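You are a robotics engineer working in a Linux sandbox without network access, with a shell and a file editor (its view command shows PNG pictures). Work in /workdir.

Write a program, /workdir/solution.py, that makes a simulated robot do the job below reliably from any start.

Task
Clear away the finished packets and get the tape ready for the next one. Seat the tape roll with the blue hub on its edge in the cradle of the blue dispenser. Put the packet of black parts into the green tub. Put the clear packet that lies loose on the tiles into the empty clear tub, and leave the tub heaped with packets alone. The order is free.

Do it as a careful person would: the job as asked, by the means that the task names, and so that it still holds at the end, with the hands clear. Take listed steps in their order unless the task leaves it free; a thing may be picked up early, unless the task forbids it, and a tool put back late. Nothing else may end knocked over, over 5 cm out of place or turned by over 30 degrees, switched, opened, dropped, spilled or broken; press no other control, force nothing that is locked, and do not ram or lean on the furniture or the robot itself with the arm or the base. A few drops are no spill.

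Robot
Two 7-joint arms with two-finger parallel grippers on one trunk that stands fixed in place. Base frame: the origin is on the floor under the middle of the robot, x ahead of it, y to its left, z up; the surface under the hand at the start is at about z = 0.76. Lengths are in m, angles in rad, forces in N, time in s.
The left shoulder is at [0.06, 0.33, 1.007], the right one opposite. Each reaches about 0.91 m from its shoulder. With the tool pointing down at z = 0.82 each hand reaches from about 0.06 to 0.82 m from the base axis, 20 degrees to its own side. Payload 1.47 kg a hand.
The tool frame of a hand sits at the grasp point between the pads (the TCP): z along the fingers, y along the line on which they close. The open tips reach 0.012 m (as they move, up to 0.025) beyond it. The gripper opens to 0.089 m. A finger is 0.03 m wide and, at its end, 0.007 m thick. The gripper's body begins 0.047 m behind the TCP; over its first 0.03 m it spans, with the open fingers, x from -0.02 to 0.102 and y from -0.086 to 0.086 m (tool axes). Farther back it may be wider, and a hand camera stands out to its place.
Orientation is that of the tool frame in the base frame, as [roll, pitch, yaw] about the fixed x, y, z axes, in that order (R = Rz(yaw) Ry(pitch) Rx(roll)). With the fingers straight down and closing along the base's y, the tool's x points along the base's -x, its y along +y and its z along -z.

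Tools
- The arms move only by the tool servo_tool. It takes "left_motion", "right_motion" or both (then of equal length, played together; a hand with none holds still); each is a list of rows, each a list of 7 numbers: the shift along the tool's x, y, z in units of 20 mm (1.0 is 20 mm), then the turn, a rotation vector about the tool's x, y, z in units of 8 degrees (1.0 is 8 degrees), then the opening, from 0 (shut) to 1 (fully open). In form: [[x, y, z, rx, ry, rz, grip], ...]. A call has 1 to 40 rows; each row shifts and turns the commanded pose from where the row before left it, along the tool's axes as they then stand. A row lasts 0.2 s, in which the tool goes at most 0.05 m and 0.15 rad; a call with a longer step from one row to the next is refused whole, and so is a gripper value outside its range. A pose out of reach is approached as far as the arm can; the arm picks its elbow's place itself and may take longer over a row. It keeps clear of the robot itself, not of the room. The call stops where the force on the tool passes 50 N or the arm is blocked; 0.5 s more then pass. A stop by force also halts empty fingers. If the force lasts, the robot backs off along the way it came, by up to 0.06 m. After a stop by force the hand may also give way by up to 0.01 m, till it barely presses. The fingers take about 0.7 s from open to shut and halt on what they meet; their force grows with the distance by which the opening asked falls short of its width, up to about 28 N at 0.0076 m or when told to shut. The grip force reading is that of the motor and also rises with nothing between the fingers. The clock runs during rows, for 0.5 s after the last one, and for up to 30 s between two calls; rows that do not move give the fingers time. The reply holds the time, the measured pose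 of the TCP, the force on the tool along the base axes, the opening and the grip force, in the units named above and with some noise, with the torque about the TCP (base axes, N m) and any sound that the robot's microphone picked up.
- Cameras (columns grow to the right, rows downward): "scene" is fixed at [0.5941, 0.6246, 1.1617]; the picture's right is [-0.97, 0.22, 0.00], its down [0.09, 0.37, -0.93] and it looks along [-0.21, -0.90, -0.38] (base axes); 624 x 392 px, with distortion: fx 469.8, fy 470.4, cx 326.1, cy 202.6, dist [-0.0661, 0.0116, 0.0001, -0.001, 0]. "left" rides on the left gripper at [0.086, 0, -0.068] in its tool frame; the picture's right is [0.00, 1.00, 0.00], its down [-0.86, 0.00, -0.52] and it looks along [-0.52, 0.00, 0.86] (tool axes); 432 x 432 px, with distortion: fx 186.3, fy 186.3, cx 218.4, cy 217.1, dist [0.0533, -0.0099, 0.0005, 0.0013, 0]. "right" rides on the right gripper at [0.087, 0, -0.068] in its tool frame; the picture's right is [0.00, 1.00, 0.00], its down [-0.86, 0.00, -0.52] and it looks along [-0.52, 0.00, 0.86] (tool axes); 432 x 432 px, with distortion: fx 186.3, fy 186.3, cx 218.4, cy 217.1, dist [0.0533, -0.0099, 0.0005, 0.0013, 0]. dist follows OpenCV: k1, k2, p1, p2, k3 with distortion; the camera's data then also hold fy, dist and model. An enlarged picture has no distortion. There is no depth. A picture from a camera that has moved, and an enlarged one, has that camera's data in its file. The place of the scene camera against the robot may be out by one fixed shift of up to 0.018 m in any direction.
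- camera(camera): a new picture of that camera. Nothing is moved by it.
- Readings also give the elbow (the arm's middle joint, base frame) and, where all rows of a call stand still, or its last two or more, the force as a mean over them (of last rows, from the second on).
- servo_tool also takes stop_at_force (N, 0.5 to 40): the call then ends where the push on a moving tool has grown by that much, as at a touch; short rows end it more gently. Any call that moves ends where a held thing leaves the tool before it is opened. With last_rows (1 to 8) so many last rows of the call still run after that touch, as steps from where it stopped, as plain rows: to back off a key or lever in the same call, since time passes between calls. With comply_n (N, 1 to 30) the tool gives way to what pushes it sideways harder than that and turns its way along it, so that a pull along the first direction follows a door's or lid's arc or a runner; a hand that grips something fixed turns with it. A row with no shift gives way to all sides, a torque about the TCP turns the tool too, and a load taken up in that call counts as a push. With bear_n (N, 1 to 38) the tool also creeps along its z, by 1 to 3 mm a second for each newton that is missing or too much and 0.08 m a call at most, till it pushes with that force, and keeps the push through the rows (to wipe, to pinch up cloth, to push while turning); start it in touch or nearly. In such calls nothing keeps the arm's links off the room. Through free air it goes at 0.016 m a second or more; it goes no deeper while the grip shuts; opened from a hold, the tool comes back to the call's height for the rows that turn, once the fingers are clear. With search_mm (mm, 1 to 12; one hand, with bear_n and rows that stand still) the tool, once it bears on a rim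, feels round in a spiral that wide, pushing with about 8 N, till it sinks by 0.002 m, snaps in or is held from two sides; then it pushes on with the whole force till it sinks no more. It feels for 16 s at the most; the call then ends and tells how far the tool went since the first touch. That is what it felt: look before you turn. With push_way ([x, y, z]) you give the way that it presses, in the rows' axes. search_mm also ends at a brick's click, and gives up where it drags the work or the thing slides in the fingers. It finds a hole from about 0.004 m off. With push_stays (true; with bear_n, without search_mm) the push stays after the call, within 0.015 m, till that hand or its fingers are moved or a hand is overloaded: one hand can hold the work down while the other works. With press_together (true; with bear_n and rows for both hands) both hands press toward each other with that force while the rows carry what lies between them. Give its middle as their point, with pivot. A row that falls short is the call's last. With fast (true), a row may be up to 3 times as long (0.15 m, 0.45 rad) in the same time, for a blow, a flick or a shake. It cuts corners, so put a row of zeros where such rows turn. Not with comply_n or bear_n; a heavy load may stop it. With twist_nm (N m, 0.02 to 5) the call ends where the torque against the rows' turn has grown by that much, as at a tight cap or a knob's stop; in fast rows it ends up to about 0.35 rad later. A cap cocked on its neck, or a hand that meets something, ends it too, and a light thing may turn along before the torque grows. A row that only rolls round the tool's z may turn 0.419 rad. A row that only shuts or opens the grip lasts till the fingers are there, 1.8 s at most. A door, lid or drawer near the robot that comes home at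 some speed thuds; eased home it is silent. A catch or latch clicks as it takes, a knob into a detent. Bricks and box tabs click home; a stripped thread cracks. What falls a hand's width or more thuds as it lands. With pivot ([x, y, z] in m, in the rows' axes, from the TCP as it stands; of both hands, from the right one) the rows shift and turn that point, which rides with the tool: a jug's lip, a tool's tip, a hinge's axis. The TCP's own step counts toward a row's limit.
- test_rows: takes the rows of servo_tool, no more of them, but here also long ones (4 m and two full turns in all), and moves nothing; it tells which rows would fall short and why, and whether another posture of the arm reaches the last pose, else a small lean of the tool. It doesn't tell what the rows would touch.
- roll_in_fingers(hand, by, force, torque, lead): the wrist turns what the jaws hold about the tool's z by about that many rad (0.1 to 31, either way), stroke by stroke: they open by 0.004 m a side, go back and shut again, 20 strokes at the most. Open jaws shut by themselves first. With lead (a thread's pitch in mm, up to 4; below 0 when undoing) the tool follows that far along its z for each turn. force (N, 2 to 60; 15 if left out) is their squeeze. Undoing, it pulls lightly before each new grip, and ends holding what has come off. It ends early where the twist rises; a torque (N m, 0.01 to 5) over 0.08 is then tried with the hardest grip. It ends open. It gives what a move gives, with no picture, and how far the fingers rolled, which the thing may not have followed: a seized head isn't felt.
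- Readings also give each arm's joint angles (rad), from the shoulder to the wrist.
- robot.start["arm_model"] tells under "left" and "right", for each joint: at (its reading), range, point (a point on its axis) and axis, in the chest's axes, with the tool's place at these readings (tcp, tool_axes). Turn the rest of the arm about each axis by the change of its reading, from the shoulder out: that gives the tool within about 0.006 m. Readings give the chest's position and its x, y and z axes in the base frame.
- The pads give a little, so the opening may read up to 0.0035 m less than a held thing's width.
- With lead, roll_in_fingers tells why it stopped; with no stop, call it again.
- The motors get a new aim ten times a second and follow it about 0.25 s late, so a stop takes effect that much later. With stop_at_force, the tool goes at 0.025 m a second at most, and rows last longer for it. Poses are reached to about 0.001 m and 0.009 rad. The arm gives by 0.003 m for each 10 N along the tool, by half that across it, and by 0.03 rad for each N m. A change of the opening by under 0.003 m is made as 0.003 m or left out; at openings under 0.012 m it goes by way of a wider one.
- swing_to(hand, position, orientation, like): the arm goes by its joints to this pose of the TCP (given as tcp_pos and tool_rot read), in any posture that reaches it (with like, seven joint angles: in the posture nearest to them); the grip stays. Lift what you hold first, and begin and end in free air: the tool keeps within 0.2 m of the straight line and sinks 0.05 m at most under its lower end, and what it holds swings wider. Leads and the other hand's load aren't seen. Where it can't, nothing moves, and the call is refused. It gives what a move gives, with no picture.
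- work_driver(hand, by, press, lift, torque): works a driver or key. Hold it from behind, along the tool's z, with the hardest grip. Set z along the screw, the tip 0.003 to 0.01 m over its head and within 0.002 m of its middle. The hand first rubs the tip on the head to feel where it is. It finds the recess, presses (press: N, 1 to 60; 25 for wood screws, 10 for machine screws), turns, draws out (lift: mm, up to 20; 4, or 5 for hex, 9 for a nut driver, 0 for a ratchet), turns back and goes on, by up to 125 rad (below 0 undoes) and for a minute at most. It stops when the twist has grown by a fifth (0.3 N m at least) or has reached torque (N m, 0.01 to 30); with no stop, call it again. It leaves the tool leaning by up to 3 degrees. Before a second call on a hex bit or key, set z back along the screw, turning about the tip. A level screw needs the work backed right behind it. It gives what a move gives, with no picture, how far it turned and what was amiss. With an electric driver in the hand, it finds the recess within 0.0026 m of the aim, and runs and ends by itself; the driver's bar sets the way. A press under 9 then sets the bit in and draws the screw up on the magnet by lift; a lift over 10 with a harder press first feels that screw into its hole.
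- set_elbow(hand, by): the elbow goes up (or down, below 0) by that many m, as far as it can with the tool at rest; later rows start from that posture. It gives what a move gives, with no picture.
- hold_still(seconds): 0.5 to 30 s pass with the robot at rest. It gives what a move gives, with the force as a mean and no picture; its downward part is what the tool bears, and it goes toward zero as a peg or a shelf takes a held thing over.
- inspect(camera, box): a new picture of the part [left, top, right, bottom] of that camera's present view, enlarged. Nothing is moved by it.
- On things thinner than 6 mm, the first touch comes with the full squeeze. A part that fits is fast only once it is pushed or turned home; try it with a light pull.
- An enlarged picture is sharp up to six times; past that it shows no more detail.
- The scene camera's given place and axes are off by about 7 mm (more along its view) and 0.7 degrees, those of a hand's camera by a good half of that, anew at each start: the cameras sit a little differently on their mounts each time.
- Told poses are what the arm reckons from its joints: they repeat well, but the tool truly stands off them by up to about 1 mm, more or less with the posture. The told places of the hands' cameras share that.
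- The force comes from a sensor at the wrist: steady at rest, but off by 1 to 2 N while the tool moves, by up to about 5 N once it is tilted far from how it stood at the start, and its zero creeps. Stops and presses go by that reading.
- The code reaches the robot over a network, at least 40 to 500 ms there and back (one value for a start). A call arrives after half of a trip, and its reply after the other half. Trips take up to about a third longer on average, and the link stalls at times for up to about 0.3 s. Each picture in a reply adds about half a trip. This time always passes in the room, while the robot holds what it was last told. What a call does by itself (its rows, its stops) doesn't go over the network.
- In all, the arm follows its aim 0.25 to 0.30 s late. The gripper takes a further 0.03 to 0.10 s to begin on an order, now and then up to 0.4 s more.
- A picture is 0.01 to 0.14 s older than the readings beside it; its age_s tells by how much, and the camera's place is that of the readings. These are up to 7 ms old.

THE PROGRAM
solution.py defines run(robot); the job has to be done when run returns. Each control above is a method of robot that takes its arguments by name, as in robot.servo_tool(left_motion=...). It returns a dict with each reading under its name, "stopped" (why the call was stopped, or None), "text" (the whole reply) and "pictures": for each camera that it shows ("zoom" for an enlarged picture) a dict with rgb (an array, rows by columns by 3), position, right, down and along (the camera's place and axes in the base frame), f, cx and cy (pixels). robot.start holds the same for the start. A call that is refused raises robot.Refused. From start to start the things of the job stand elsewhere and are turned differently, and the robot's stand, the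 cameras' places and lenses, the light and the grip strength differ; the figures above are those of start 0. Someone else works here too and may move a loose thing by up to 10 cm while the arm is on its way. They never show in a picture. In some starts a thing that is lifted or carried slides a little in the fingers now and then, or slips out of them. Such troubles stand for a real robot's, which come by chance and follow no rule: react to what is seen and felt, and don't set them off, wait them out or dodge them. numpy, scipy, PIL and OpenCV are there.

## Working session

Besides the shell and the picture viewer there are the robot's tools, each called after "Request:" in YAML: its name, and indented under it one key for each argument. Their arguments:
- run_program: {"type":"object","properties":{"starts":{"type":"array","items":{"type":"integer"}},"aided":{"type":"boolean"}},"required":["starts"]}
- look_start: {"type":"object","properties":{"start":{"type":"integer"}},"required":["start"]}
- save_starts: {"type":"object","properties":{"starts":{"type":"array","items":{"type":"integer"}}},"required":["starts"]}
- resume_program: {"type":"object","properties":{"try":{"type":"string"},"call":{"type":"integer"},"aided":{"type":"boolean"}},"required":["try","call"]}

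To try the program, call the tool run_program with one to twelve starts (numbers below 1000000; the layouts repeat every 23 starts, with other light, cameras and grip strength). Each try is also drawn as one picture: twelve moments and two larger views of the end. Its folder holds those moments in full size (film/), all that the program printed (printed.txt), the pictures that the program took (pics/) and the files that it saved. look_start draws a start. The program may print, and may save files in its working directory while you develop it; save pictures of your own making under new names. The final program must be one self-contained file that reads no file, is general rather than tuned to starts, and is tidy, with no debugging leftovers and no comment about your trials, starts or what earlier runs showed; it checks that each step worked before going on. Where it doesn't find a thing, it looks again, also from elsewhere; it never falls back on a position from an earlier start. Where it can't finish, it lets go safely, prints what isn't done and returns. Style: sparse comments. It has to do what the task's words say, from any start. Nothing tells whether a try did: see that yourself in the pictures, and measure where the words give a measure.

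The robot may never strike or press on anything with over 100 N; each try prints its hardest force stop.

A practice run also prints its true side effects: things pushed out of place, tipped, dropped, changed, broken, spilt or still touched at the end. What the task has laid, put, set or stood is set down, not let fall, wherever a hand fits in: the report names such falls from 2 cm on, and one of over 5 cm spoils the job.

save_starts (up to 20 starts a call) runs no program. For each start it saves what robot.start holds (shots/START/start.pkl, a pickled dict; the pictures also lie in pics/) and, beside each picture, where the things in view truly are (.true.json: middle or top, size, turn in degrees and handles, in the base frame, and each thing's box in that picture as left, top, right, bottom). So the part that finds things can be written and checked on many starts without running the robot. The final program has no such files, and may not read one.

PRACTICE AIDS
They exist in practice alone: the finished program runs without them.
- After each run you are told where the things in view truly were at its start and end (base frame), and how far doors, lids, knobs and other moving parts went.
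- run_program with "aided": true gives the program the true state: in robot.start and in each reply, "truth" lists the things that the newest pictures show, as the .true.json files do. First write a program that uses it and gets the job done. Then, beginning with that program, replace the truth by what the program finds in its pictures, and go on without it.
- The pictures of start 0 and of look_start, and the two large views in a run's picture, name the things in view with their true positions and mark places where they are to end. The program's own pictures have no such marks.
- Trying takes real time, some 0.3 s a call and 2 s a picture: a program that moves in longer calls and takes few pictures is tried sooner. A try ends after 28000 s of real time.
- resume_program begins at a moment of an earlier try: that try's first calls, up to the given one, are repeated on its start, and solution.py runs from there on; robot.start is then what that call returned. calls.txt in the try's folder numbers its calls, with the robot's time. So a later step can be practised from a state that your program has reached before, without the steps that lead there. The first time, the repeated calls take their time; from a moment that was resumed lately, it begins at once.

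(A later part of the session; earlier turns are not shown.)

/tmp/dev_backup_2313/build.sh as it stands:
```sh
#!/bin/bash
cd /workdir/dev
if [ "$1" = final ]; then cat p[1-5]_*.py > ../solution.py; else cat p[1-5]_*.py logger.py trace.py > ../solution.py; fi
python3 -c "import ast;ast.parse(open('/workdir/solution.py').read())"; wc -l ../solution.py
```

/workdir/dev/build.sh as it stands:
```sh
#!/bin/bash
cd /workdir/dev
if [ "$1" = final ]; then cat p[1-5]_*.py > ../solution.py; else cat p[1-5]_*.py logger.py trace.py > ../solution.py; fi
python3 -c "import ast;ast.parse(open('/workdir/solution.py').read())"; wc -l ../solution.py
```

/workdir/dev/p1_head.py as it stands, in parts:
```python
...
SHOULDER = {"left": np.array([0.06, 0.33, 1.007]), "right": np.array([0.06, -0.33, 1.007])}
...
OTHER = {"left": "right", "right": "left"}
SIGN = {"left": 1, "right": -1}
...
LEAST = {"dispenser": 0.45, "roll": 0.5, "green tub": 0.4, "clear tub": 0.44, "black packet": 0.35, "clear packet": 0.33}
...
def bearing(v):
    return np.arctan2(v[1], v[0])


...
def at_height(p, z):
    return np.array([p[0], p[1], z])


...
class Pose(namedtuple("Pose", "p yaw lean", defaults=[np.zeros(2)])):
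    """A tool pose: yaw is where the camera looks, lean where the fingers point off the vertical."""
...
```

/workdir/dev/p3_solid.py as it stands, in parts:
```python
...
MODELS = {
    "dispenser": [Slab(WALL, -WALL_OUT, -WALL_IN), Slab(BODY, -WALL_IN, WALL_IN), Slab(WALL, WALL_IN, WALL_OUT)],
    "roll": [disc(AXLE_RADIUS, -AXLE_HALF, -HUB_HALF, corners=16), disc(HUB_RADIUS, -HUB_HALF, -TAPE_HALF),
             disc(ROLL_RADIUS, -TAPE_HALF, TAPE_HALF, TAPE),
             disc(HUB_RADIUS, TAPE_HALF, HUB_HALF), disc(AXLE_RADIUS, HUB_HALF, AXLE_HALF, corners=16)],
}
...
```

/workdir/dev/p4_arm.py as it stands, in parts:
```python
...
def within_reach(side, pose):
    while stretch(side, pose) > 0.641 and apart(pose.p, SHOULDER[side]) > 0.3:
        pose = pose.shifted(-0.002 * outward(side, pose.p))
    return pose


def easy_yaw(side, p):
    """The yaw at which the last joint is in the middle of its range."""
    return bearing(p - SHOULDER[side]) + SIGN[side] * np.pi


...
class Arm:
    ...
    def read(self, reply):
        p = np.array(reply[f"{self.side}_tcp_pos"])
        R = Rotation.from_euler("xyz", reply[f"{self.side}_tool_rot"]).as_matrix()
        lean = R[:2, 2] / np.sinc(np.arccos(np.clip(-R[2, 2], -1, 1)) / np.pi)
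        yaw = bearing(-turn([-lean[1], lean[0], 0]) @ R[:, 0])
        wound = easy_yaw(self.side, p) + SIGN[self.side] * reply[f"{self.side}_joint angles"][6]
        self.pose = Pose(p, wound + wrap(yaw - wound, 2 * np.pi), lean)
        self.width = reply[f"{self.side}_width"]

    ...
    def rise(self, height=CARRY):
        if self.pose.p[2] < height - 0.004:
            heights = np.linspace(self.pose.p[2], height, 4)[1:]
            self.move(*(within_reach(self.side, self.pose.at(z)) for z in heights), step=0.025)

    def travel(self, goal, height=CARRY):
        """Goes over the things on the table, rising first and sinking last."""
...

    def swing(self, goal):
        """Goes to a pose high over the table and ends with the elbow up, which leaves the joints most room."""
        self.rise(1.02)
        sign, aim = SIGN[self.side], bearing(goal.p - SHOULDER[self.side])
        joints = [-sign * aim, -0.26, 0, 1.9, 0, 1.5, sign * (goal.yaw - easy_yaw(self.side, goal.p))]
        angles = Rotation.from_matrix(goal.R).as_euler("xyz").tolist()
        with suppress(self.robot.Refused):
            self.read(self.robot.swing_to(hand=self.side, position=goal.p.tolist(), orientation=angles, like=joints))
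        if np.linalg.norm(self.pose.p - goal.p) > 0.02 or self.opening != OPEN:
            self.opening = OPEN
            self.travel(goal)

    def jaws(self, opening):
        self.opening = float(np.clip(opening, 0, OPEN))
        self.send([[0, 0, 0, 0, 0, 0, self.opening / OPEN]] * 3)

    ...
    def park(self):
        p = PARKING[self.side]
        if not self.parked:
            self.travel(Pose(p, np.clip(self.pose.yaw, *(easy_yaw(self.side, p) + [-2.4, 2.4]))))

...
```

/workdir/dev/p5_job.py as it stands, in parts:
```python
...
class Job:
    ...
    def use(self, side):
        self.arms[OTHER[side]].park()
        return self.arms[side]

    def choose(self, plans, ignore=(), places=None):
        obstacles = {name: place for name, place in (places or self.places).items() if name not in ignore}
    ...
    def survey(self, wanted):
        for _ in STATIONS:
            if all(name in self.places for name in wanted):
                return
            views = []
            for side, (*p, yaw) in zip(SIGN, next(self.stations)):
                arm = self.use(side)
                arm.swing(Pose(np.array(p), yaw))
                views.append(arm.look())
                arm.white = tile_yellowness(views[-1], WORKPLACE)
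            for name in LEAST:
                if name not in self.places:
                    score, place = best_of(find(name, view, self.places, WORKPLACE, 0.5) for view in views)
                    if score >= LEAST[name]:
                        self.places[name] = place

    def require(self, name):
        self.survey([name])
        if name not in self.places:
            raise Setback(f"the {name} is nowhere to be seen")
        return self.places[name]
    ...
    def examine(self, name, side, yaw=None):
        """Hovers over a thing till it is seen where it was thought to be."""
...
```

```bash
cd /workdir && ls runs | tail -8; ls runs/015_start1; cat runs/015_start1/trace.txt | cut -c1-190
```

```text
010_start5
010_start6
010_start7
010_start8
011_start0
011_start2
015_start1
015_start3
calls.txt
film
film.png
log.pkl
pics
printed.txt
solution.py
trace.txt
  1.8     joints r [-0.41 -0.48 -0.3   2.14 -0.14  1.45  2.48] dev 0.14
  3.2  SWING left [0.45  0.119 1.11 ] yaw 0.10 [0.496, -0.11, 0.0, 1.752, -0.002, 1.499, -2.55]
  6.5     joints l [-0.11 -0.54 -0.52  2.14 -0.26  1.48 -2.13] dev -0.27
 13.2  SWING right [ 0.45 -0.25  1.11] yaw -0.10 [0.262, -0.265, -0.051, 1.906, -0.014, 1.496, -2.827]
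 13.2   find dispenser l z1.11 #1 0.19 [ 0.647 -0.192  0.76 ] -184 err [-71.8  83.2  -0. ] 86
 13.2   find dispenser r z1.11 #1 0.53 [ 0.732 -0.179  0.76 ] -90 err [-59.4  -2.2   0. ] 180
 13.2   find roll l z1.11 #1 0.59 [ 0.773 -0.249  0.766] -229 err [  85.2 -148.9  -39.8] -87
 13.2   find roll r z1.11 #1 0.59 [ 0.618 -0.183  0.801] 38 err [ 4.2 -1.8 -4.8] -0
 13.2   find green tub l z1.11 #1 0.81 [0.379 0.109 0.76 ] 40 err [-3.5 -8.4  0. ] 1
 13.2   find green tub r z1.11 #1 0.55 [0.384 0.098 0.76 ] 40 err [-0.2  2.2  0. ] 1
 13.2   find clear tub l z1.11 #1 0.74 [0.607 0.211 0.76 ] -262 err [10.   4.1  0. ] 1
 13.2   find clear tub r z1.11 #1 0.54 [0.615 0.19  0.76 ] -268 err [-12.5  -2.    0. ] -5
 13.2   find black packet l z1.11 #1 0.99 [ 0.391 -0.125  0.76 ] -262 err [21.9 -2.   0. ] -0
 13.2   find black packet r z1.11 #1 0.99 [ 0.393 -0.139  0.76 ] -262 err [ 7.9 -1.9  0. ] -0
 13.2   find clear packet l z1.11 #1 0.77 [ 0.635 -0.03   0.76 ] 70 err [6.2 5.4 0. ] -1
 13.2   find clear packet r z1.11 #1 0.83 [ 0.637 -0.035  0.76 ] 70 err [2.7 1.9 0. ] -1
 19.4     joints r [ 0.25  0.9  -0.03  0.72  0.02  1.52 -2.52] dev -0.01
 19.4   find dispenser r z0.96 #2 0.91 [ 0.731 -0.119  0.76 ] 90 err [ 0.6 -1.1 -0. ] -0
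 20.6     joints r [ 0.25  0.91 -0.03  0.71  0.03  1.52 -2.51] dev -0.01
 20.6   find dispenser r z0.96 #3 0.90 [ 0.731 -0.119  0.76 ] 90 err [ 0.6 -1.3 -0. ] -0
 23.3     joints r [ 0.29  0.91 -0.18  0.72  0.14  1.52 -1.37] dev -0.05
 23.3   find dispenser r z0.96 #4 0.90 [ 0.731 -0.121  0.76 ] 90 err [-0.8 -0.7 -0. ] -0
 26.4     joints r [ 0.47  0.77 -0.38  1.    0.26  1.41  0.01] dev -0.11
 26.4   find dispenser r z0.96 #5 0.84 [ 0.729 -0.121  0.76 ] -270 err [-1.2  0.7 -0. ] 0
 30.2     joints r [ 0.5   0.96 -0.56  0.69  0.45  1.57  1.71] dev -0.14
 30.2   find dispenser r z0.96 #6 0.95 [ 0.729 -0.12   0.76 ] 90 err [ 0.2  0.5 -0. ] -0
 30.2 CAL [ 0.6  0.4 -1.1  3.2 -4.8 -3.3] err [ 0.3 -0.1 -0. ] -0 white 0.15
 30.2 ATTEND black packet
 34.0     joints r [ 1.52  0.4  -0.66  1.63  0.26  1.2   2.36] dev -0.17
 34.0   find green tub r z0.96 #7 0.91 [0.382 0.1   0.76 ] 40 err [ 0.4 -0.3  0. ] 1
 37.1     joints r [ 1.4  -0.39 -0.81  2.37 -0.32  1.07  2.23] dev 0.27
 37.1   find black packet r z0.95 #8 1.00 [ 0.393 -0.143  0.76 ] -260 err [ 3.9 -2.1  0. ] 2
 38.6     joints r [ 1.48 -0.18 -0.98  2.51 -0.21  0.74  2.06] dev 0.16
 38.6   find black packet r z0.85 #9 1.02 [ 0.393 -0.143  0.76 ] -260 err [ 3.9 -2.1  0. ] 2
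 38.6  PLAN black packet right c0.1 [ 0.393 -0.143  0.786] yaw -4.54 lean [0. 0.] op 0.089
 40.0     joints r [ 1.52 -0.03 -1.02  2.55 -0.04  0.61  1.93] dev 0.03
 41.8  FEEL short by -0.2 z 0.7863 [0.2, 0.0, -0.3]
 41.8   find black packet r z0.79 #10 1.05 [ 0.392 -0.143  0.76 ] -260 err [ 3.8 -0.1  0. ] 2
 44.8  JAWS 0.000 w 0.0063
 46.8     joints r [ 1.46 -0.37 -0.9   2.43 -0.36  0.98  2.2 ] dev 0.29
 49.9     joints r [ 1.63  0.36 -0.8   1.84  0.3   1.06  1.6 ] dev -0.20
 49.9   find green tub r z0.92 #11 0.79 [0.382 0.1   0.76 ] 38 err [ 0.4 -0.3  0. ] -1
 51.3     joints r [ 1.59  0.44 -0.74  1.91  0.37  0.93  1.58] dev -0.25
 51.3   find green tub r z0.86 #12 0.59 [0.382 0.1   0.76 ] 40 err [ 0.4 -0.3  0. ] 1
 51.3  PLAN green tub right c0.0 [0.382 0.1   0.786] yaw -4.01 lean [0. 0.] op 0.03
 52.6     joints r [ 1.57  0.52 -0.71  1.93  0.45  0.85  1.5 ] dev -0.30
 55.6  FEEL short by 21.4 z 0.7929 [0.2, 0.1, 0.6]
 56.4     joints r [ 1.54  0.57 -0.67  1.94  0.49  0.8   1.47] dev -0.33
 57.8  JAWS 0.028 w 0.0279
 59.0     joints r [ 1.58  0.48 -0.72  1.92  0.4   0.89  1.53] dev -0.27
 60.2     joints r [ 1.61  0.36 -0.77  1.84  0.29  1.05  1.6 ] dev -0.20
 61.4     joints r [ 1.62  0.34 -0.78  1.81  0.26  1.1   1.62] dev -0.18
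 62.9     joints r [ 1.64  0.33 -0.76  1.74  0.25  1.17  1.68] dev -0.17
 62.9   find green tub r z0.96 #13 0.90 [0.384 0.1   0.76 ] 40 err [-1.5  0.3  0. ] 1
 62.9 -> black packet True
 62.9 ATTEND clear packet
 68.5     joints r [ 1.   -1.29 -0.81  2.02 -0.91  2.07  1.04] dev 0.97
 68.5  SHORT right [ 0.3  -0.58  1.08] yaw -4.01 [0. 0.] e 0.003 a 0.00 [0.997, -1.288, -0.806, 2.023, -0.906, 2.072, 1.037]
 71.5     joints l [ 0.24  0.29 -0.09  1.7   0.03  1.16 -1.44] dev 0.02
 71.5   find clear tub l z0.96 #14 0.93 [0.605 0.203 0.76 ] -268 err [2.2 6.7 0. ] -5
 74.8     joints l [ 0.51  0.85  0.09  0.86 -0.03  1.43 -1.35] dev -0.01
 74.8   find clear packet l z0.95 #15 0.92 [ 0.632 -0.037  0.76 ] 70 err [-1.3  6.   0. ] -1
 76.5     joints l [ 0.5   0.86  0.1   1.11 -0.04  1.17 -1.34] dev -0.01
 76.5   find clear packet l z0.85 #16 0.92 [ 0.632 -0.037  0.76 ] 70 err [-1.3  6.   0. ] -1
 76.5  PLAN clear packet left c0.9 [ 0.632 -0.036  0.787] yaw 1.22 lean [-0.014 -0.038] op 0.072
 78.0 PRINT MOVED clear packet [ 0.638 -0.038  0.76 ] [0.629 0.016 0.76 ] at see clear packet
 78.0     joints l [ 0.5   0.9   0.1   1.15 -0.04  1.09 -1.34] dev -0.01
 80.6 PRINT MOVED clear packet [0.629 0.016 0.76 ] [0.626 0.028 0.76 ] at see clear packet
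 80.6  FEEL short by 0.6 z 0.7877 [0.2, -0.3, 0.9]
 80.6   find clear packet l z0.79 #17 0.81 [0.619 0.022 0.76 ] 75 err [ 7.3 -4.9  0. ] 0
 80.6 PRINT clear packet: the clear packet has moved
 82.7     joints l [ 0.51  0.83  0.09  0.95 -0.02  1.36 -1.35] dev -0.01
 82.7 ATTEND clear packet
 84.2     joints l [ 0.51  0.83  0.09  0.92 -0.02  1.38 -1.35] dev -0.01
 86.2     joints l [ 0.15  0.32  0.03  1.66 -0.    1.17 -1.74] dev -0.00
 86.2   find clear tub l z0.96 #18 0.93 [0.605 0.207 0.76 ] -265 err [6.2 6.6 0. ] -2
 88.4     joints l [ 0.46  0.62  0.06  1.24 -0.04  1.28 -1.32] dev -0.02
 88.4   find clear packet l z0.95 #19 0.90 [0.62  0.026 0.76 ] 72 err [ 3.3 -4.8  0. ] -2
 90.1     joints l [ 0.44  0.68  0.07  1.41 -0.05  1.05 -1.36] dev -0.03
 90.1   find clear packet l z0.85 #20 0.91 [0.621 0.028 0.76 ] 72 err [ 1.3 -4.7  0. ] -2
 90.1  PLAN clear packet left c0.0 [0.621 0.028 0.786] yaw 1.26 lean [0. 0.] op 0.089
 92.3     joints l [ 0.44  0.73  0.07  1.43 -0.06  0.98 -1.35] dev -0.03
 94.9  FEEL short by -0.7 z 0.7858 [0.2, 0.0, 0.0]
 94.9   find clear packet l z0.79 #21 0.90 [0.62  0.026 0.76 ] 70 err [ 3.3 -4.9  0. ] -4
101.1  JAWS 0.000 w 0.0051
102.9     joints l [ 0.45  0.62  0.06  1.32 -0.04  1.2  -1.36] dev -0.03
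104.8     joints l [ 0.26  0.34 -0.05  1.76  0.02  1.05 -1.24] dev 0.02
104.8   find clear tub l z0.92 #22 0.76 [0.603 0.201 0.76 ] -265 err [0.2 8.7 0. ] -2
106.2     joints l [ 0.27  0.41 -0.04  1.82  0.02  0.92 -1.22] dev 0.02
106.2   find clear tub l z0.86 #23 0.65 [0.605 0.201 0.76 ] -265 err [0.2 6.7 0. ] -2
106.2  PLAN clear tub left c0.0 [0.605 0.201 0.786] yaw 1.71 lean [0. 0.] op 0.03
107.7     joints l [ 0.3   0.48 -0.08  1.84  0.05  0.83 -1.24] dev 0.04
110.8  FEEL short by 20.1 z 0.7916 [0.0, 0.2, 0.5]
111.6     joints l [ 0.3   0.52 -0.07  1.86  0.04  0.76 -1.23] dev 0.03
113.0  JAWS 0.028 w 0.0279
114.2     joints l [ 0.3   0.44 -0.07  1.83  0.03  0.87 -1.22] dev 0.02
115.5     joints l [ 0.29  0.35 -0.07  1.75  0.02  1.05 -1.21] dev 0.01
117.3     joints l [ 0.29  0.33 -0.07  1.72  0.02  1.1  -1.21] dev 0.01
118.2     joints l [ 0.25  0.27 -0.08  1.72  0.02  1.15 -1.26] dev 0.02
118.2   find clear tub l z0.96 #24 0.93 [0.605 0.203 0.76 ] -265 err [2.2 6.6 0. ] -2
118.2 -> clear packet True
118.2 ATTEND roll
121.3     joints l [-0.11 -0.53 -0.52  2.13 -0.25  1.48 -1.98] dev -0.26
125.0     joints r [ 2.66 -1.36 -1.63  0.67 -0.75  1.59  1.29] dev 0.14
125.0   find roll r z0.93 #25 0.00 [ 0.774 -0.251  0.764] -230 err [  85.1 -150.9  -41.6] -88
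125.0   find roll r z0.93 #26 0.23 [ 0.744 -0.122  0.841] -263 err [140.5 -31.8  35.2] 59
125.0 PRINT roll: the roll is not where it was
125.0 ATTEND roll
129.1     joints r [ 0.94 -1.26 -0.81  2.05 -0.88  2.03  1.18] dev 0.94
132.5  SWING left [0.58  0.079 1.061] yaw 3.00 [0.452, 0.361, -0.005, 1.304, 0.003, 1.477, 0.302]
136.2     joints l [ 0.03 -0.59 -0.61  2.14 -0.32  1.51 -0.63] dev -0.33
140.2     joints r [ 0.16  0.23 -0.01  1.48  0.01  1.42 -0.  ] dev -0.01
140.2  SWING right [ 0.6   -0.25   1.059] yaw -3.00 [0.155, 0.234, -0.01, 1.485, 0.007, 1.422, -0.002]
140.2   find roll l z1.06 #28 0.70 [ 0.61  -0.199  0.798] 37 err [-12.2  -9.5  -8.2] -1
140.2   find roll r z1.06 #28 0.62 [ 0.614 -0.182  0.803] 37 err [ 1.   1.3 -2.9] -1
142.3     joints r [ 0.17  0.3   0.07  1.67 -0.02  1.17 -0.41] dev 0.01
142.3   find roll r z0.96 #29 0.83 [ 0.614 -0.184  0.805] 38 err [ 0.5  0.1 -0.5] -0
143.6     joints r [ 0.19  0.32  0.08  1.62 -0.03  1.2  -0.39] dev 0.02
143.6   find roll r z0.97 #30 0.80 [ 0.614 -0.184  0.806] 38 err [ 0.6  0.  -0.3] -0
145.0     joints r [ 0.18  0.37  0.08  1.72 -0.03  1.05 -0.39] dev 0.02
145.0   find roll r z0.91 #31 0.85 [ 0.614 -0.184  0.806] 38 err [ 0.4 -0.1  0.3] -0
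145.0  PLAN roll right c0.0 [ 0.608 -0.189  0.851] yaw -2.48 lean [0. 0.] op 0.066
146.5     joints r [ 0.18  0.4   0.08  1.76 -0.04  0.98 -0.38] dev 0.02
148.2  FEEL short by -0.3 z 0.8510 [0.2, -0.1, 0.0]
148.2   find roll r z0.85 #32 0.89 [ 0.614 -0.184  0.807] 38 err [ 0.  -0.2  0.7] -0
150.1  JAWS 0.000 w 0.0249
151.9     joints r [ 0.18  0.35  0.08  1.7  -0.03  1.1  -0.39] dev 0.02
153.1     joints r [ 0.18  0.34  0.08  1.68 -0.03  1.12 -0.39] dev 0.02
155.3     joints r [ 0.09  0.57  0.24  1.37 -0.06  1.19 -1.26] dev 0.02
155.3   find dispenser r z0.94 #33 0.88 [ 0.731 -0.12   0.76 ] 90 err [ 0.2 -0.6  0. ] -0
156.9     joints r [ 0.18  0.95  0.22  0.72 -0.1   1.46 -1.25] dev 0.03
156.9   find dispenser r z0.94 #34 0.88 [ 0.73  -0.122  0.76 ] -270 err [-1.7 -0.1 -0. ] 0
156.9  HELD [ 8.1  0.2 45.7] [-0.001  1.    -0.002] err [ 0.3 -0.4  0.4] -0
158.1     joints r [ 0.17  0.95  0.22  0.77 -0.1   1.41 -1.26] dev 0.03
158.9     joints r [ 0.17  0.95  0.22  0.77 -0.1   1.42 -1.26] dev 0.02
159.7     joints r [ 0.17  0.95  0.22  0.76 -0.1   1.42 -1.26] dev 0.02
160.5     joints r [ 0.17  0.93  0.22  0.8  -0.1   1.39 -1.25] dev 0.03
162.5  FEEL short by 0.7 z 0.8886 [0.2, -0.2, -0.7]
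163.3     joints r [ 0.16  0.94  0.22  0.88 -0.1   1.31 -1.26] dev 0.02
164.1     joints r [ 0.17  0.94  0.22  0.88 -0.11  1.31 -1.25] dev 0.03
164.8     joints r [ 0.16  0.94  0.22  0.87 -0.1   1.31 -1.26] dev 0.02
167.8  FEEL short by 7.0 z 0.8619 [0.4, -0.2, -0.2]
169.2  JAWS 0.045 w 0.0453
170.5     joints r [ 0.17  0.93  0.22  0.83 -0.1   1.36 -1.25] dev 0.03
171.7     joints r [ 0.18  0.95  0.22  0.73 -0.1   1.44 -1.26] dev 0.02
174.1     joints r [ 0.1   0.91  0.34  0.73 -0.27  1.53 -2.32] dev 0.09
174.1   find dispenser r z0.96 #36 0.96 [ 0.73 -0.12  0.76] -270 err [ 0.1 -0.   0. ] 0
174.1   find roll r z0.96 #37 0.96 [ 0.73  -0.119  0.819] 90 err [-0.   0.6  1.2] -0
174.1 -> roll True
174.1 ATTEND black packet
178.5     joints r [ 0.36  0.29  0.58  1.74 -0.17  1.16 -1.66] dev 0.12
178.5   find green tub r z0.96 #38 0.91 [0.382 0.1   0.76 ] 40 err [ 0.5 -1.7  0. ] 1
178.5 -> black packet True
178.5 ATTEND clear packet
183.6     joints r [-0.3  -0.48 -0.39  2.13 -0.17  1.46 -2.22] dev 0.18
187.4     joints l [ 0.35  0.21 -0.14  1.81  0.03  1.13  0.06] dev 0.02
187.4   find clear tub l z0.96 #39 0.82 [0.61  0.198 0.76 ] -265 err [-3.9  2.8  0. ] -2
187.4 -> clear packet True
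187.4 ATTEND roll
191.3     joints l [ 0.01 -0.57 -0.59  2.13 -0.31  1.5  -0.63] dev -0.32
191.3  SHORT left [0.3  0.58 1.08] yaw 3.00 [0. 0.] e 0.004 a 0.00 [0.014, -0.571, -0.593, 2.131, -0.309, 1.504, -0.627]
195.0     joints r [ 0.21  0.9   0.06  0.72 -0.05  1.52 -2.39] dev 0.02
195.0   find dispenser r z0.96 #40 0.95 [ 0.73  -0.119  0.76 ] 90 err [ 0.7  0.4 -0. ] -0
195.0   find roll r z0.96 #41 0.95 [ 0.731 -0.119  0.819] 90 err [-0.   0.5  0.9] -0
195.0 -> roll True
199.5     joints r [-0.3  -0.5  -0.39  2.15 -0.18  1.45 -2.23] dev 0.18
199.5 PRINT Done: both packets are in their tubs and the roll is seated.
199.5 PRINT END cpu 16
```

View /workdir/runs/015_start1/film.png

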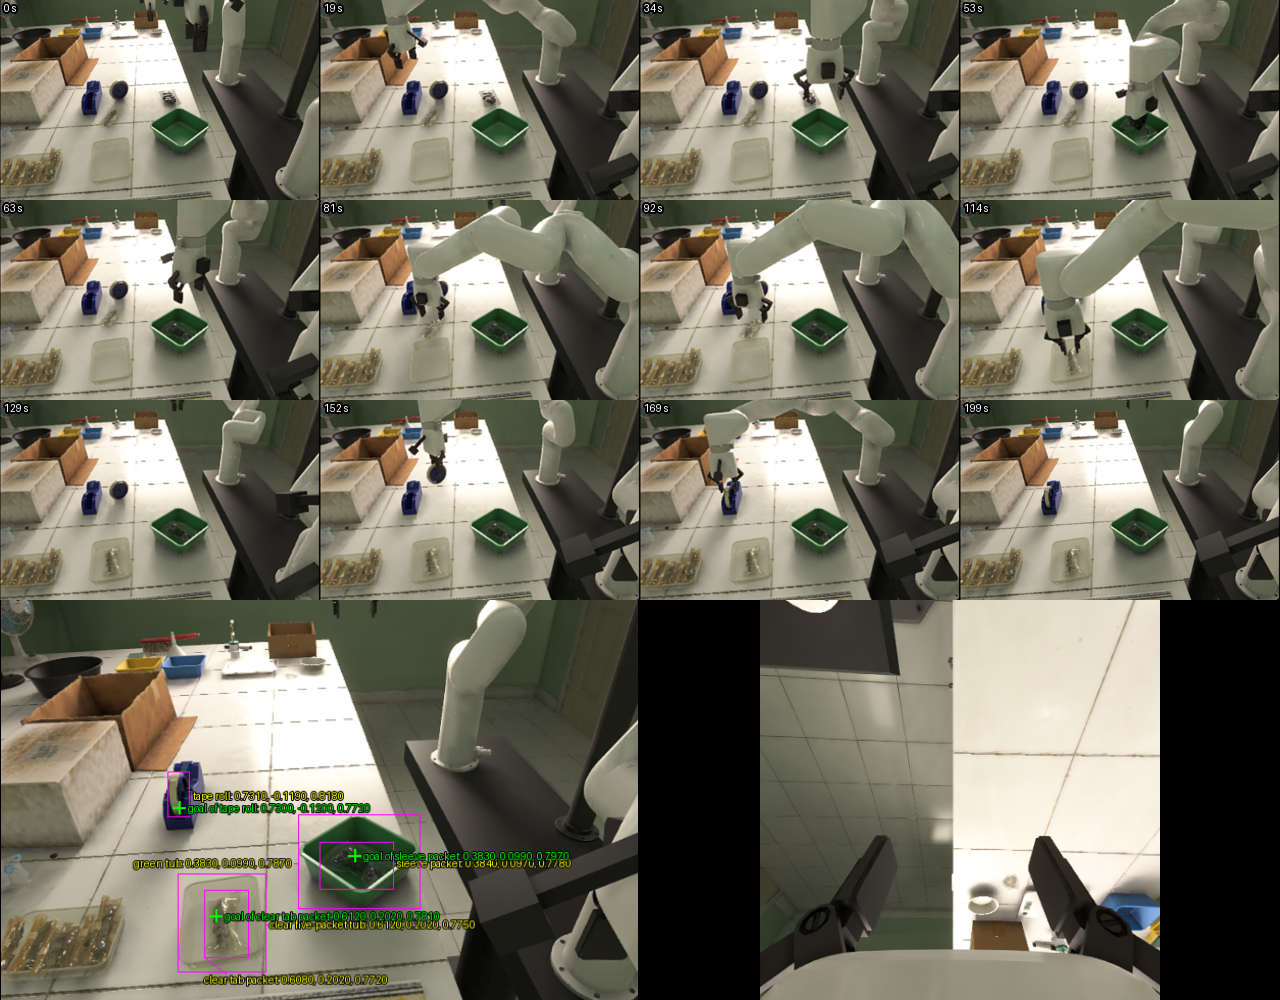

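```bash
cd /workdir/dev
python3 - <<'EOF'
def sub(f,a,b,n=1):
    s=open(f).read(); assert s.count(a)>=1,(f,a); open(f,'w').write(s.replace(a,b) if n==0 else s.replace(a,b,n))
sub('p4_arm.py','''        wound = easy_yaw(self.side, p) + SIGN[self.side] * reply[f"{self.side}_joint angles"][6]
''','''        self.joints = reply[f"{self.side}_joint angles"]
        wound = easy_yaw(self.side, p) + SIGN[self.side] * self.joints[6]
''')
s=open('p4_arm.py').read()
a=s.index('    def swing(self, goal):'); b=s.index('    def jaws(self, opening):')
s=s[:a]+'''    def elbow_up(self, pose):
        """Joint angles near the posture that leaves the joints most room."""
        sign = SIGN[self.side]
        return [-sign * bearing(pose.p - SHOULDER[self.side]), -0.26, 0, 1.9, 0, 1.5,
                sign * (pose.yaw - easy_yaw(self.side, pose.p))]

    def swing(self, goal):
        """Goes to a pose high over the table and ends with the elbow up."""
        self.rise(1.0)
        angles = Rotation.from_matrix(goal.R).as_euler("xyz").tolist()
        with suppress(self.robot.Refused):
            self.read(self.robot.swing_to(hand=self.side, position=goal.p.tolist(), orientation=angles,
                                          like=self.elbow_up(goal)))
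        if np.linalg.norm(self.pose.p - goal.p) > 0.02:
            self.travel(goal)

    def untwist(self):
        if abs(self.joints[0] - self.elbow_up(self.pose)[0]) > 1.4 and not self.holding:
            self.swing(within_reach(self.side, Pose(at_height(self.pose.p, 1.05), self.pose.yaw)))

'''+s[b:]
open('p4_arm.py','w').write(s)
sub('p4_arm.py','self.travel(Pose(p, np.clip(self.pose.yaw, *(easy_yaw(self.side, p) + [-2.4, 2.4]))))','self.swing(Pose(p, np.clip(self.pose.yaw, *(easy_yaw(self.side, p) + [-2.4, 2.4]))))')
sub('p5_job.py','''        self.arms[OTHER[side]].park()
        return self.arms[side]
''','''        self.arms[OTHER[side]].park()
        self.arms[side].untwist()
        return self.arms[side]
''')
sub('p5_job.py','''                    if score >= LEAST[name]:
                        self.places[name] = place

    def require''','''                    if score >= LEAST[name]:
                        self.places[name] = place
                        if name in MODELS:
                            with suppress(Setback):
                                self.examine(name, "right")

    def require''')
sub('p5_job.py','''                arm.swing(Pose(np.array(p), yaw))
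''','''                arm.swing(Pose(np.array(p), yaw))
''')
EOF
cat > tr.sh <<'EOF'
#!/bin/bash
# compact trace
grep -v "joints" /workdir/runs/$1/trace.txt | grep -E "${2:-.}" | sed -e 's/  */ /g' -e 's/\[ /[/g' | cut -c1-150
EOF
chmod +x tr.sh; ./build.sh; ./tr.sh 015_start3 'PLAN|FEEL|JAWS|HELD|SHORT|PRINT|SOUND|CAL|z1\.'
```

```text
1295 ../solution.py
 12.5 find dispenser l z1.11 #1 0.89 [0.736 -0.123 0.76 ] -269 err [-2.5 -6.4 0. ] 1
 12.5 find dispenser r z1.11 #1 0.62 [0.729 -0.119 0.76 ] 90 err [1. 1.3 -0. ] -0
 12.5 find roll l z1.11 #1 0.51 [0.654 -0.285 0.798] 86 err [11.4 13. -8.3] 0
 12.5 find roll r z1.11 #1 0.44 [0.625 -0.275 0.808] -78 err [3.4 -17.1 1.9] 16
 12.5 find green tub l z1.11 #1 0.81 [0.46 0.194 0.76 ] 18 err [1.1 1.2 0. ] 1
 12.5 find green tub r z1.11 #1 0.40 [0.452 0.169 0.76 ] 28 err [-13.5 -21.1 0. ] 11
 12.5 find clear tub l z1.11 #1 0.54 [0.655 0.229 0.76 ] 0 err [-3. 4. 0.] 0
 12.5 find clear tub r z1.11 #1 0.49 [0.66 0.204 0.76 ] -190 err [2.5 -21.1 0. ] -10
 12.5 find black packet l z1.11 #1 0.95 [0.384 -0.037 0.76 ] 60 err [-11.4 -5.6 0. ] 12
 12.5 find black packet r z1.11 #1 1.02 [0.379 -0.043 0.76 ] 50 err [-2.9 -5.9 0. ] 2
 12.5 find clear packet l z1.11 #1 0.82 [0.608 0.009 0.76 ] -255 err [0.6 3.3 0. ] 1
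 12.5 find clear packet r z1.11 #1 0.88 [0.605 0.008 0.76 ] -255 err [0.6 -0.2 0. ] 1
 32.3 CAL [1.9 1.6 0.6 1.1 -1.1 -4.2] err [0.5 0. -0. ] 0 white 0.01
 48.4 PLAN black packet left c0.1 [0.38 -0.044 0.786] yaw 0.91 lean [0. 0.] op 0.089
 52.4 FEEL short by -0.1 z 0.7864 [0.2, 0.2, -0.1]
 56.1 JAWS 0.000 w 0.0065
 62.8 PLAN green tub left c0.0 [0.46 0.193 0.786] yaw 1.92 lean [0. 0.] op 0.03
 68.2 FEEL short by 20.3 z 0.7918 [-0.2, 0.7, 1.9]
 71.0 JAWS 0.028 w 0.0279
 84.7 PLAN clear packet left c0.1 [0.608 0.005 0.786] yaw 1.87 lean [0. 0.] op 0.089
 89.8 FEEL short by 0.1 z 0.7866 [-0.1, 0.3, 0.1]
 97.4 JAWS 0.000 w 0.0040
105.1 PLAN clear tub left c0.0 [0.661 0.227 0.786] yaw 3.12 lean [0. 0.] op 0.03
110.3 FEEL short by 23.8 z 0.7953 [0.5, 0.6, 1.5]
113.1 JAWS 0.026 w 0.0260
131.4 PLAN roll right c0.0 [0.643 -0.265 0.851] yaw -4.79 lean [0. 0.] op 0.066
135.5 FEEL short by -1.0 z 0.8505 [0.0, 0.3, -0.1]
138.1 JAWS 0.000 w 0.0249
145.9 HELD [8.7 0.3 43.7] [0. 1. 0.009] err [-0.6 -0.8 1.1] -0
151.0 FEEL short by -0.6 z 0.8869 [-0.7, 0.8, -0.2]
156.3 FEEL short by 8.6 z 0.8631 [-1.0, 0.7, 0.4]
158.0 JAWS 0.045 w 0.0448
174.5 SHORT right [0.3 -0.58 1.08] yaw -1.55 [0. 0.] e 0.003 a 0.01 [-0.093, -0.552, -0.525, 2.14, -0.271, 1.491, -2.119]
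195.9 PRINT Done: both packets are in their tubs and the roll is seated.
195.9 PRINT END cpu 13
```

Request:
run_program:
  starts: [5,8,12,14]
  aided: true

```text
start 5: the program ran to its end; ended at 245 s after 145 calls; force stops 0; side effects: none; picture: runs/016_start5/film.png
truly, at the start (base frame, m): tape roll middle [0.639, -0.393, 0.806], turned -43.0 degrees; tape dispenser cradle top [0.73, -0.22, 0.772], turned -90.0 degrees; sleeve packet middle [0.422, -0.226, 0.774], turned -139.0 degrees; green tub middle [0.37, 0.078, 0.787], turned 80.0 degrees; clear tab packet middle [0.757, -0.086, 0.769], turned -54.0 degrees; clear five-packet tub middle [0.589, 0.095, 0.775], turned 129.0 degrees; brown tab packet middle [0.787, 0.115, 0.795], turned -83.0 degrees
truly, at the end (base frame, m): tape roll middle [0.731, -0.219, 0.818], turned -90.0 degrees; tape dispenser cradle top [0.73, -0.22, 0.772], turned -90.0 degrees; sleeve packet middle [0.371, 0.079, 0.778]; green tub middle [0.37, 0.078, 0.787], turned 80.0 degrees; clear tab packet middle [0.59, 0.085, 0.772]; clear five-packet tub middle [0.593, 0.088, 0.775], turned 130.0 degrees
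truly, parts that move: carton flap turns from 0 (shut) to 80 (open) degrees: -0.1 at the start, -0.1 to -0.1 on the way, -0.1 at the end
 60.9 MOVED black packet [ 0.422 -0.226  0.76 ] [ 0.443 -0.232  0.76 ] at see black packet
 60.9 MOVED black packet [ 0.443 -0.232  0.76 ] [ 0.47  -0.239  0.76 ] at see black packet
 62.6 MOVED black packet [ 0.47  -0.239  0.76 ] [ 0.515 -0.25   0.76 ] at see black packet
116.2 clear packet: stopped in row 6 (left hand): the held thing left the tool; the commanded pose is now the measured one
245.3 Done: both packets are in their tubs and the roll is seated.
245.3 END cpu 18

start 8: the program ran to its end; ended at 434 s after 267 calls; force stops 0; side effects: none; picture: runs/016_start8/film.png
truly, at the start (base frame, m): tape roll middle [0.556, -0.338, 0.806], turned 22.0 degrees; tape dispenser cradle top [0.73, -0.22, 0.772], turned -90.0 degrees; sleeve packet middle [0.336, -0.244, 0.774], turned 31.0 degrees; green tub middle [0.403, 0.124, 0.787], turned 175.0 degrees; clear tab packet middle [0.61, -0.225, 0.769], turned -175.0 degrees; clear five-packet tub middle [0.613, 0.101, 0.775], turned 7.0 degrees
truly, at the end (base frame, m): tape roll middle [0.731, -0.219, 0.818], turned -90.0 degrees; tape dispenser cradle top [0.73, -0.22, 0.772], turned -90.0 degrees; sleeve packet middle [0.403, 0.125, 0.779]; green tub middle [0.403, 0.124, 0.787], turned 175.0 degrees; clear tab packet middle [0.614, 0.107, 0.77]; clear five-packet tub middle [0.613, 0.099, 0.775], turned 7.0 degrees
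truly, parts that move: carton flap turns from 0 (shut) to 80 (open) degrees: -0.1 at the start, -0.1 to -0.1 on the way, -0.1 at the end
154.3 roll: stopped in row 4 (right hand): the held thing left the tool; the commanded pose is now the measured one
155.9 MOVED roll [ 0.601 -0.326  0.806] [ 0.636 -0.365  0.781] at see roll
194.9 roll: stopped in row 5 (right hand): the held thing left the tool; the commanded pose is now the measured one
224.1 roll: stopped in row 5 (right hand): the held thing left the tool; the commanded pose is now the measured one
256.9 roll: stopped in row 5 (right hand): the held thing left the tool; the commanded pose is now the measured one
320.2 roll: stopped in row 5 (right hand): the held thing left the tool; the commanded pose is now the measured one
434.3 Done: both packets are in their tubs and the roll is seated.
434.3 END cpu 25

start 12: the program ran to its end; ended at 203 s after 117 calls; force stops 0; side effects: none; picture: runs/016_start12/film.png
truly, at the start (base frame, m): tape roll middle [0.504, -0.253, 0.806], turned 125.0 degrees; tape dispenser cradle top [0.68, -0.17, 0.772], turned -90.0 degrees; sleeve packet middle [0.326, -0.091, 0.774], turned 158.0 degrees; green tub middle [0.296, 0.09, 0.787], turned 178.0 degrees; clear tab packet middle [0.73, -0.024, 0.769], turned -3.0 degrees; clear five-packet tub middle [0.601, 0.158, 0.775], turned -26.0 degrees; blue tape dispenser middle [0.68, -0.202, 0.798], turned -90.0 degrees
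truly, at the end (base frame, m): tape roll middle [0.681, -0.17, 0.818], turned 89.0 degrees; tape dispenser cradle top [0.68, -0.17, 0.772], turned -90.0 degrees; sleeve packet middle [0.299, 0.084, 0.778]; green tub middle [0.296, 0.086, 0.787], turned 179.0 degrees; clear tab packet middle [0.605, 0.157, 0.771]; clear five-packet tub middle [0.601, 0.157, 0.775], turned -26.0 degrees
truly, parts that move: carton flap turns from 0 (shut) to 80 (open) degrees: -0.1 at the start, -0.1 to -0.1 on the way, -0.1 at the end
203.4 Done: both packets are in their tubs and the roll is seated.
203.4 END cpu 14

start 14: the program ran to its end; ended at 168 s after 104 calls; force stops 0; side effects: none; picture: runs/016_start14/film.png
truly, at the start (base frame, m): tape roll middle [0.63, -0.055, 0.806], turned -151.0 degrees; tape dispenser cradle top [0.73, -0.12, 0.772], turned -90.0 degrees; sleeve packet middle [0.425, -0.185, 0.774], turned 0.0 degrees; green tub middle [0.375, 0.203, 0.787], turned 101.0 degrees; clear tab packet middle [0.594, 0.033, 0.769], turned 1.0 degrees; clear five-packet tub middle [0.631, 0.177, 0.775], turned -57.0 degrees
truly, at the end (base frame, m): tape roll middle [0.731, -0.121, 0.817], turned -90.0 degrees; tape dispenser cradle top [0.73, -0.12, 0.772], turned -90.0 degrees; sleeve packet middle [0.382, 0.204, 0.778]; green tub middle [0.375, 0.203, 0.787], turned 101.0 degrees; clear tab packet middle [0.645, 0.182, 0.775]; clear five-packet tub middle [0.631, 0.177, 0.775], turned -57.0 degrees
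truly, parts that move: carton flap turns from 0 (shut) to 80 (open) degrees: -0.1 at the start, -0.1 to -0.1 on the way, -0.1 at the end
168.3 Done: both packets are in their tubs and the roll is seated.
168.3 END cpu 15
```

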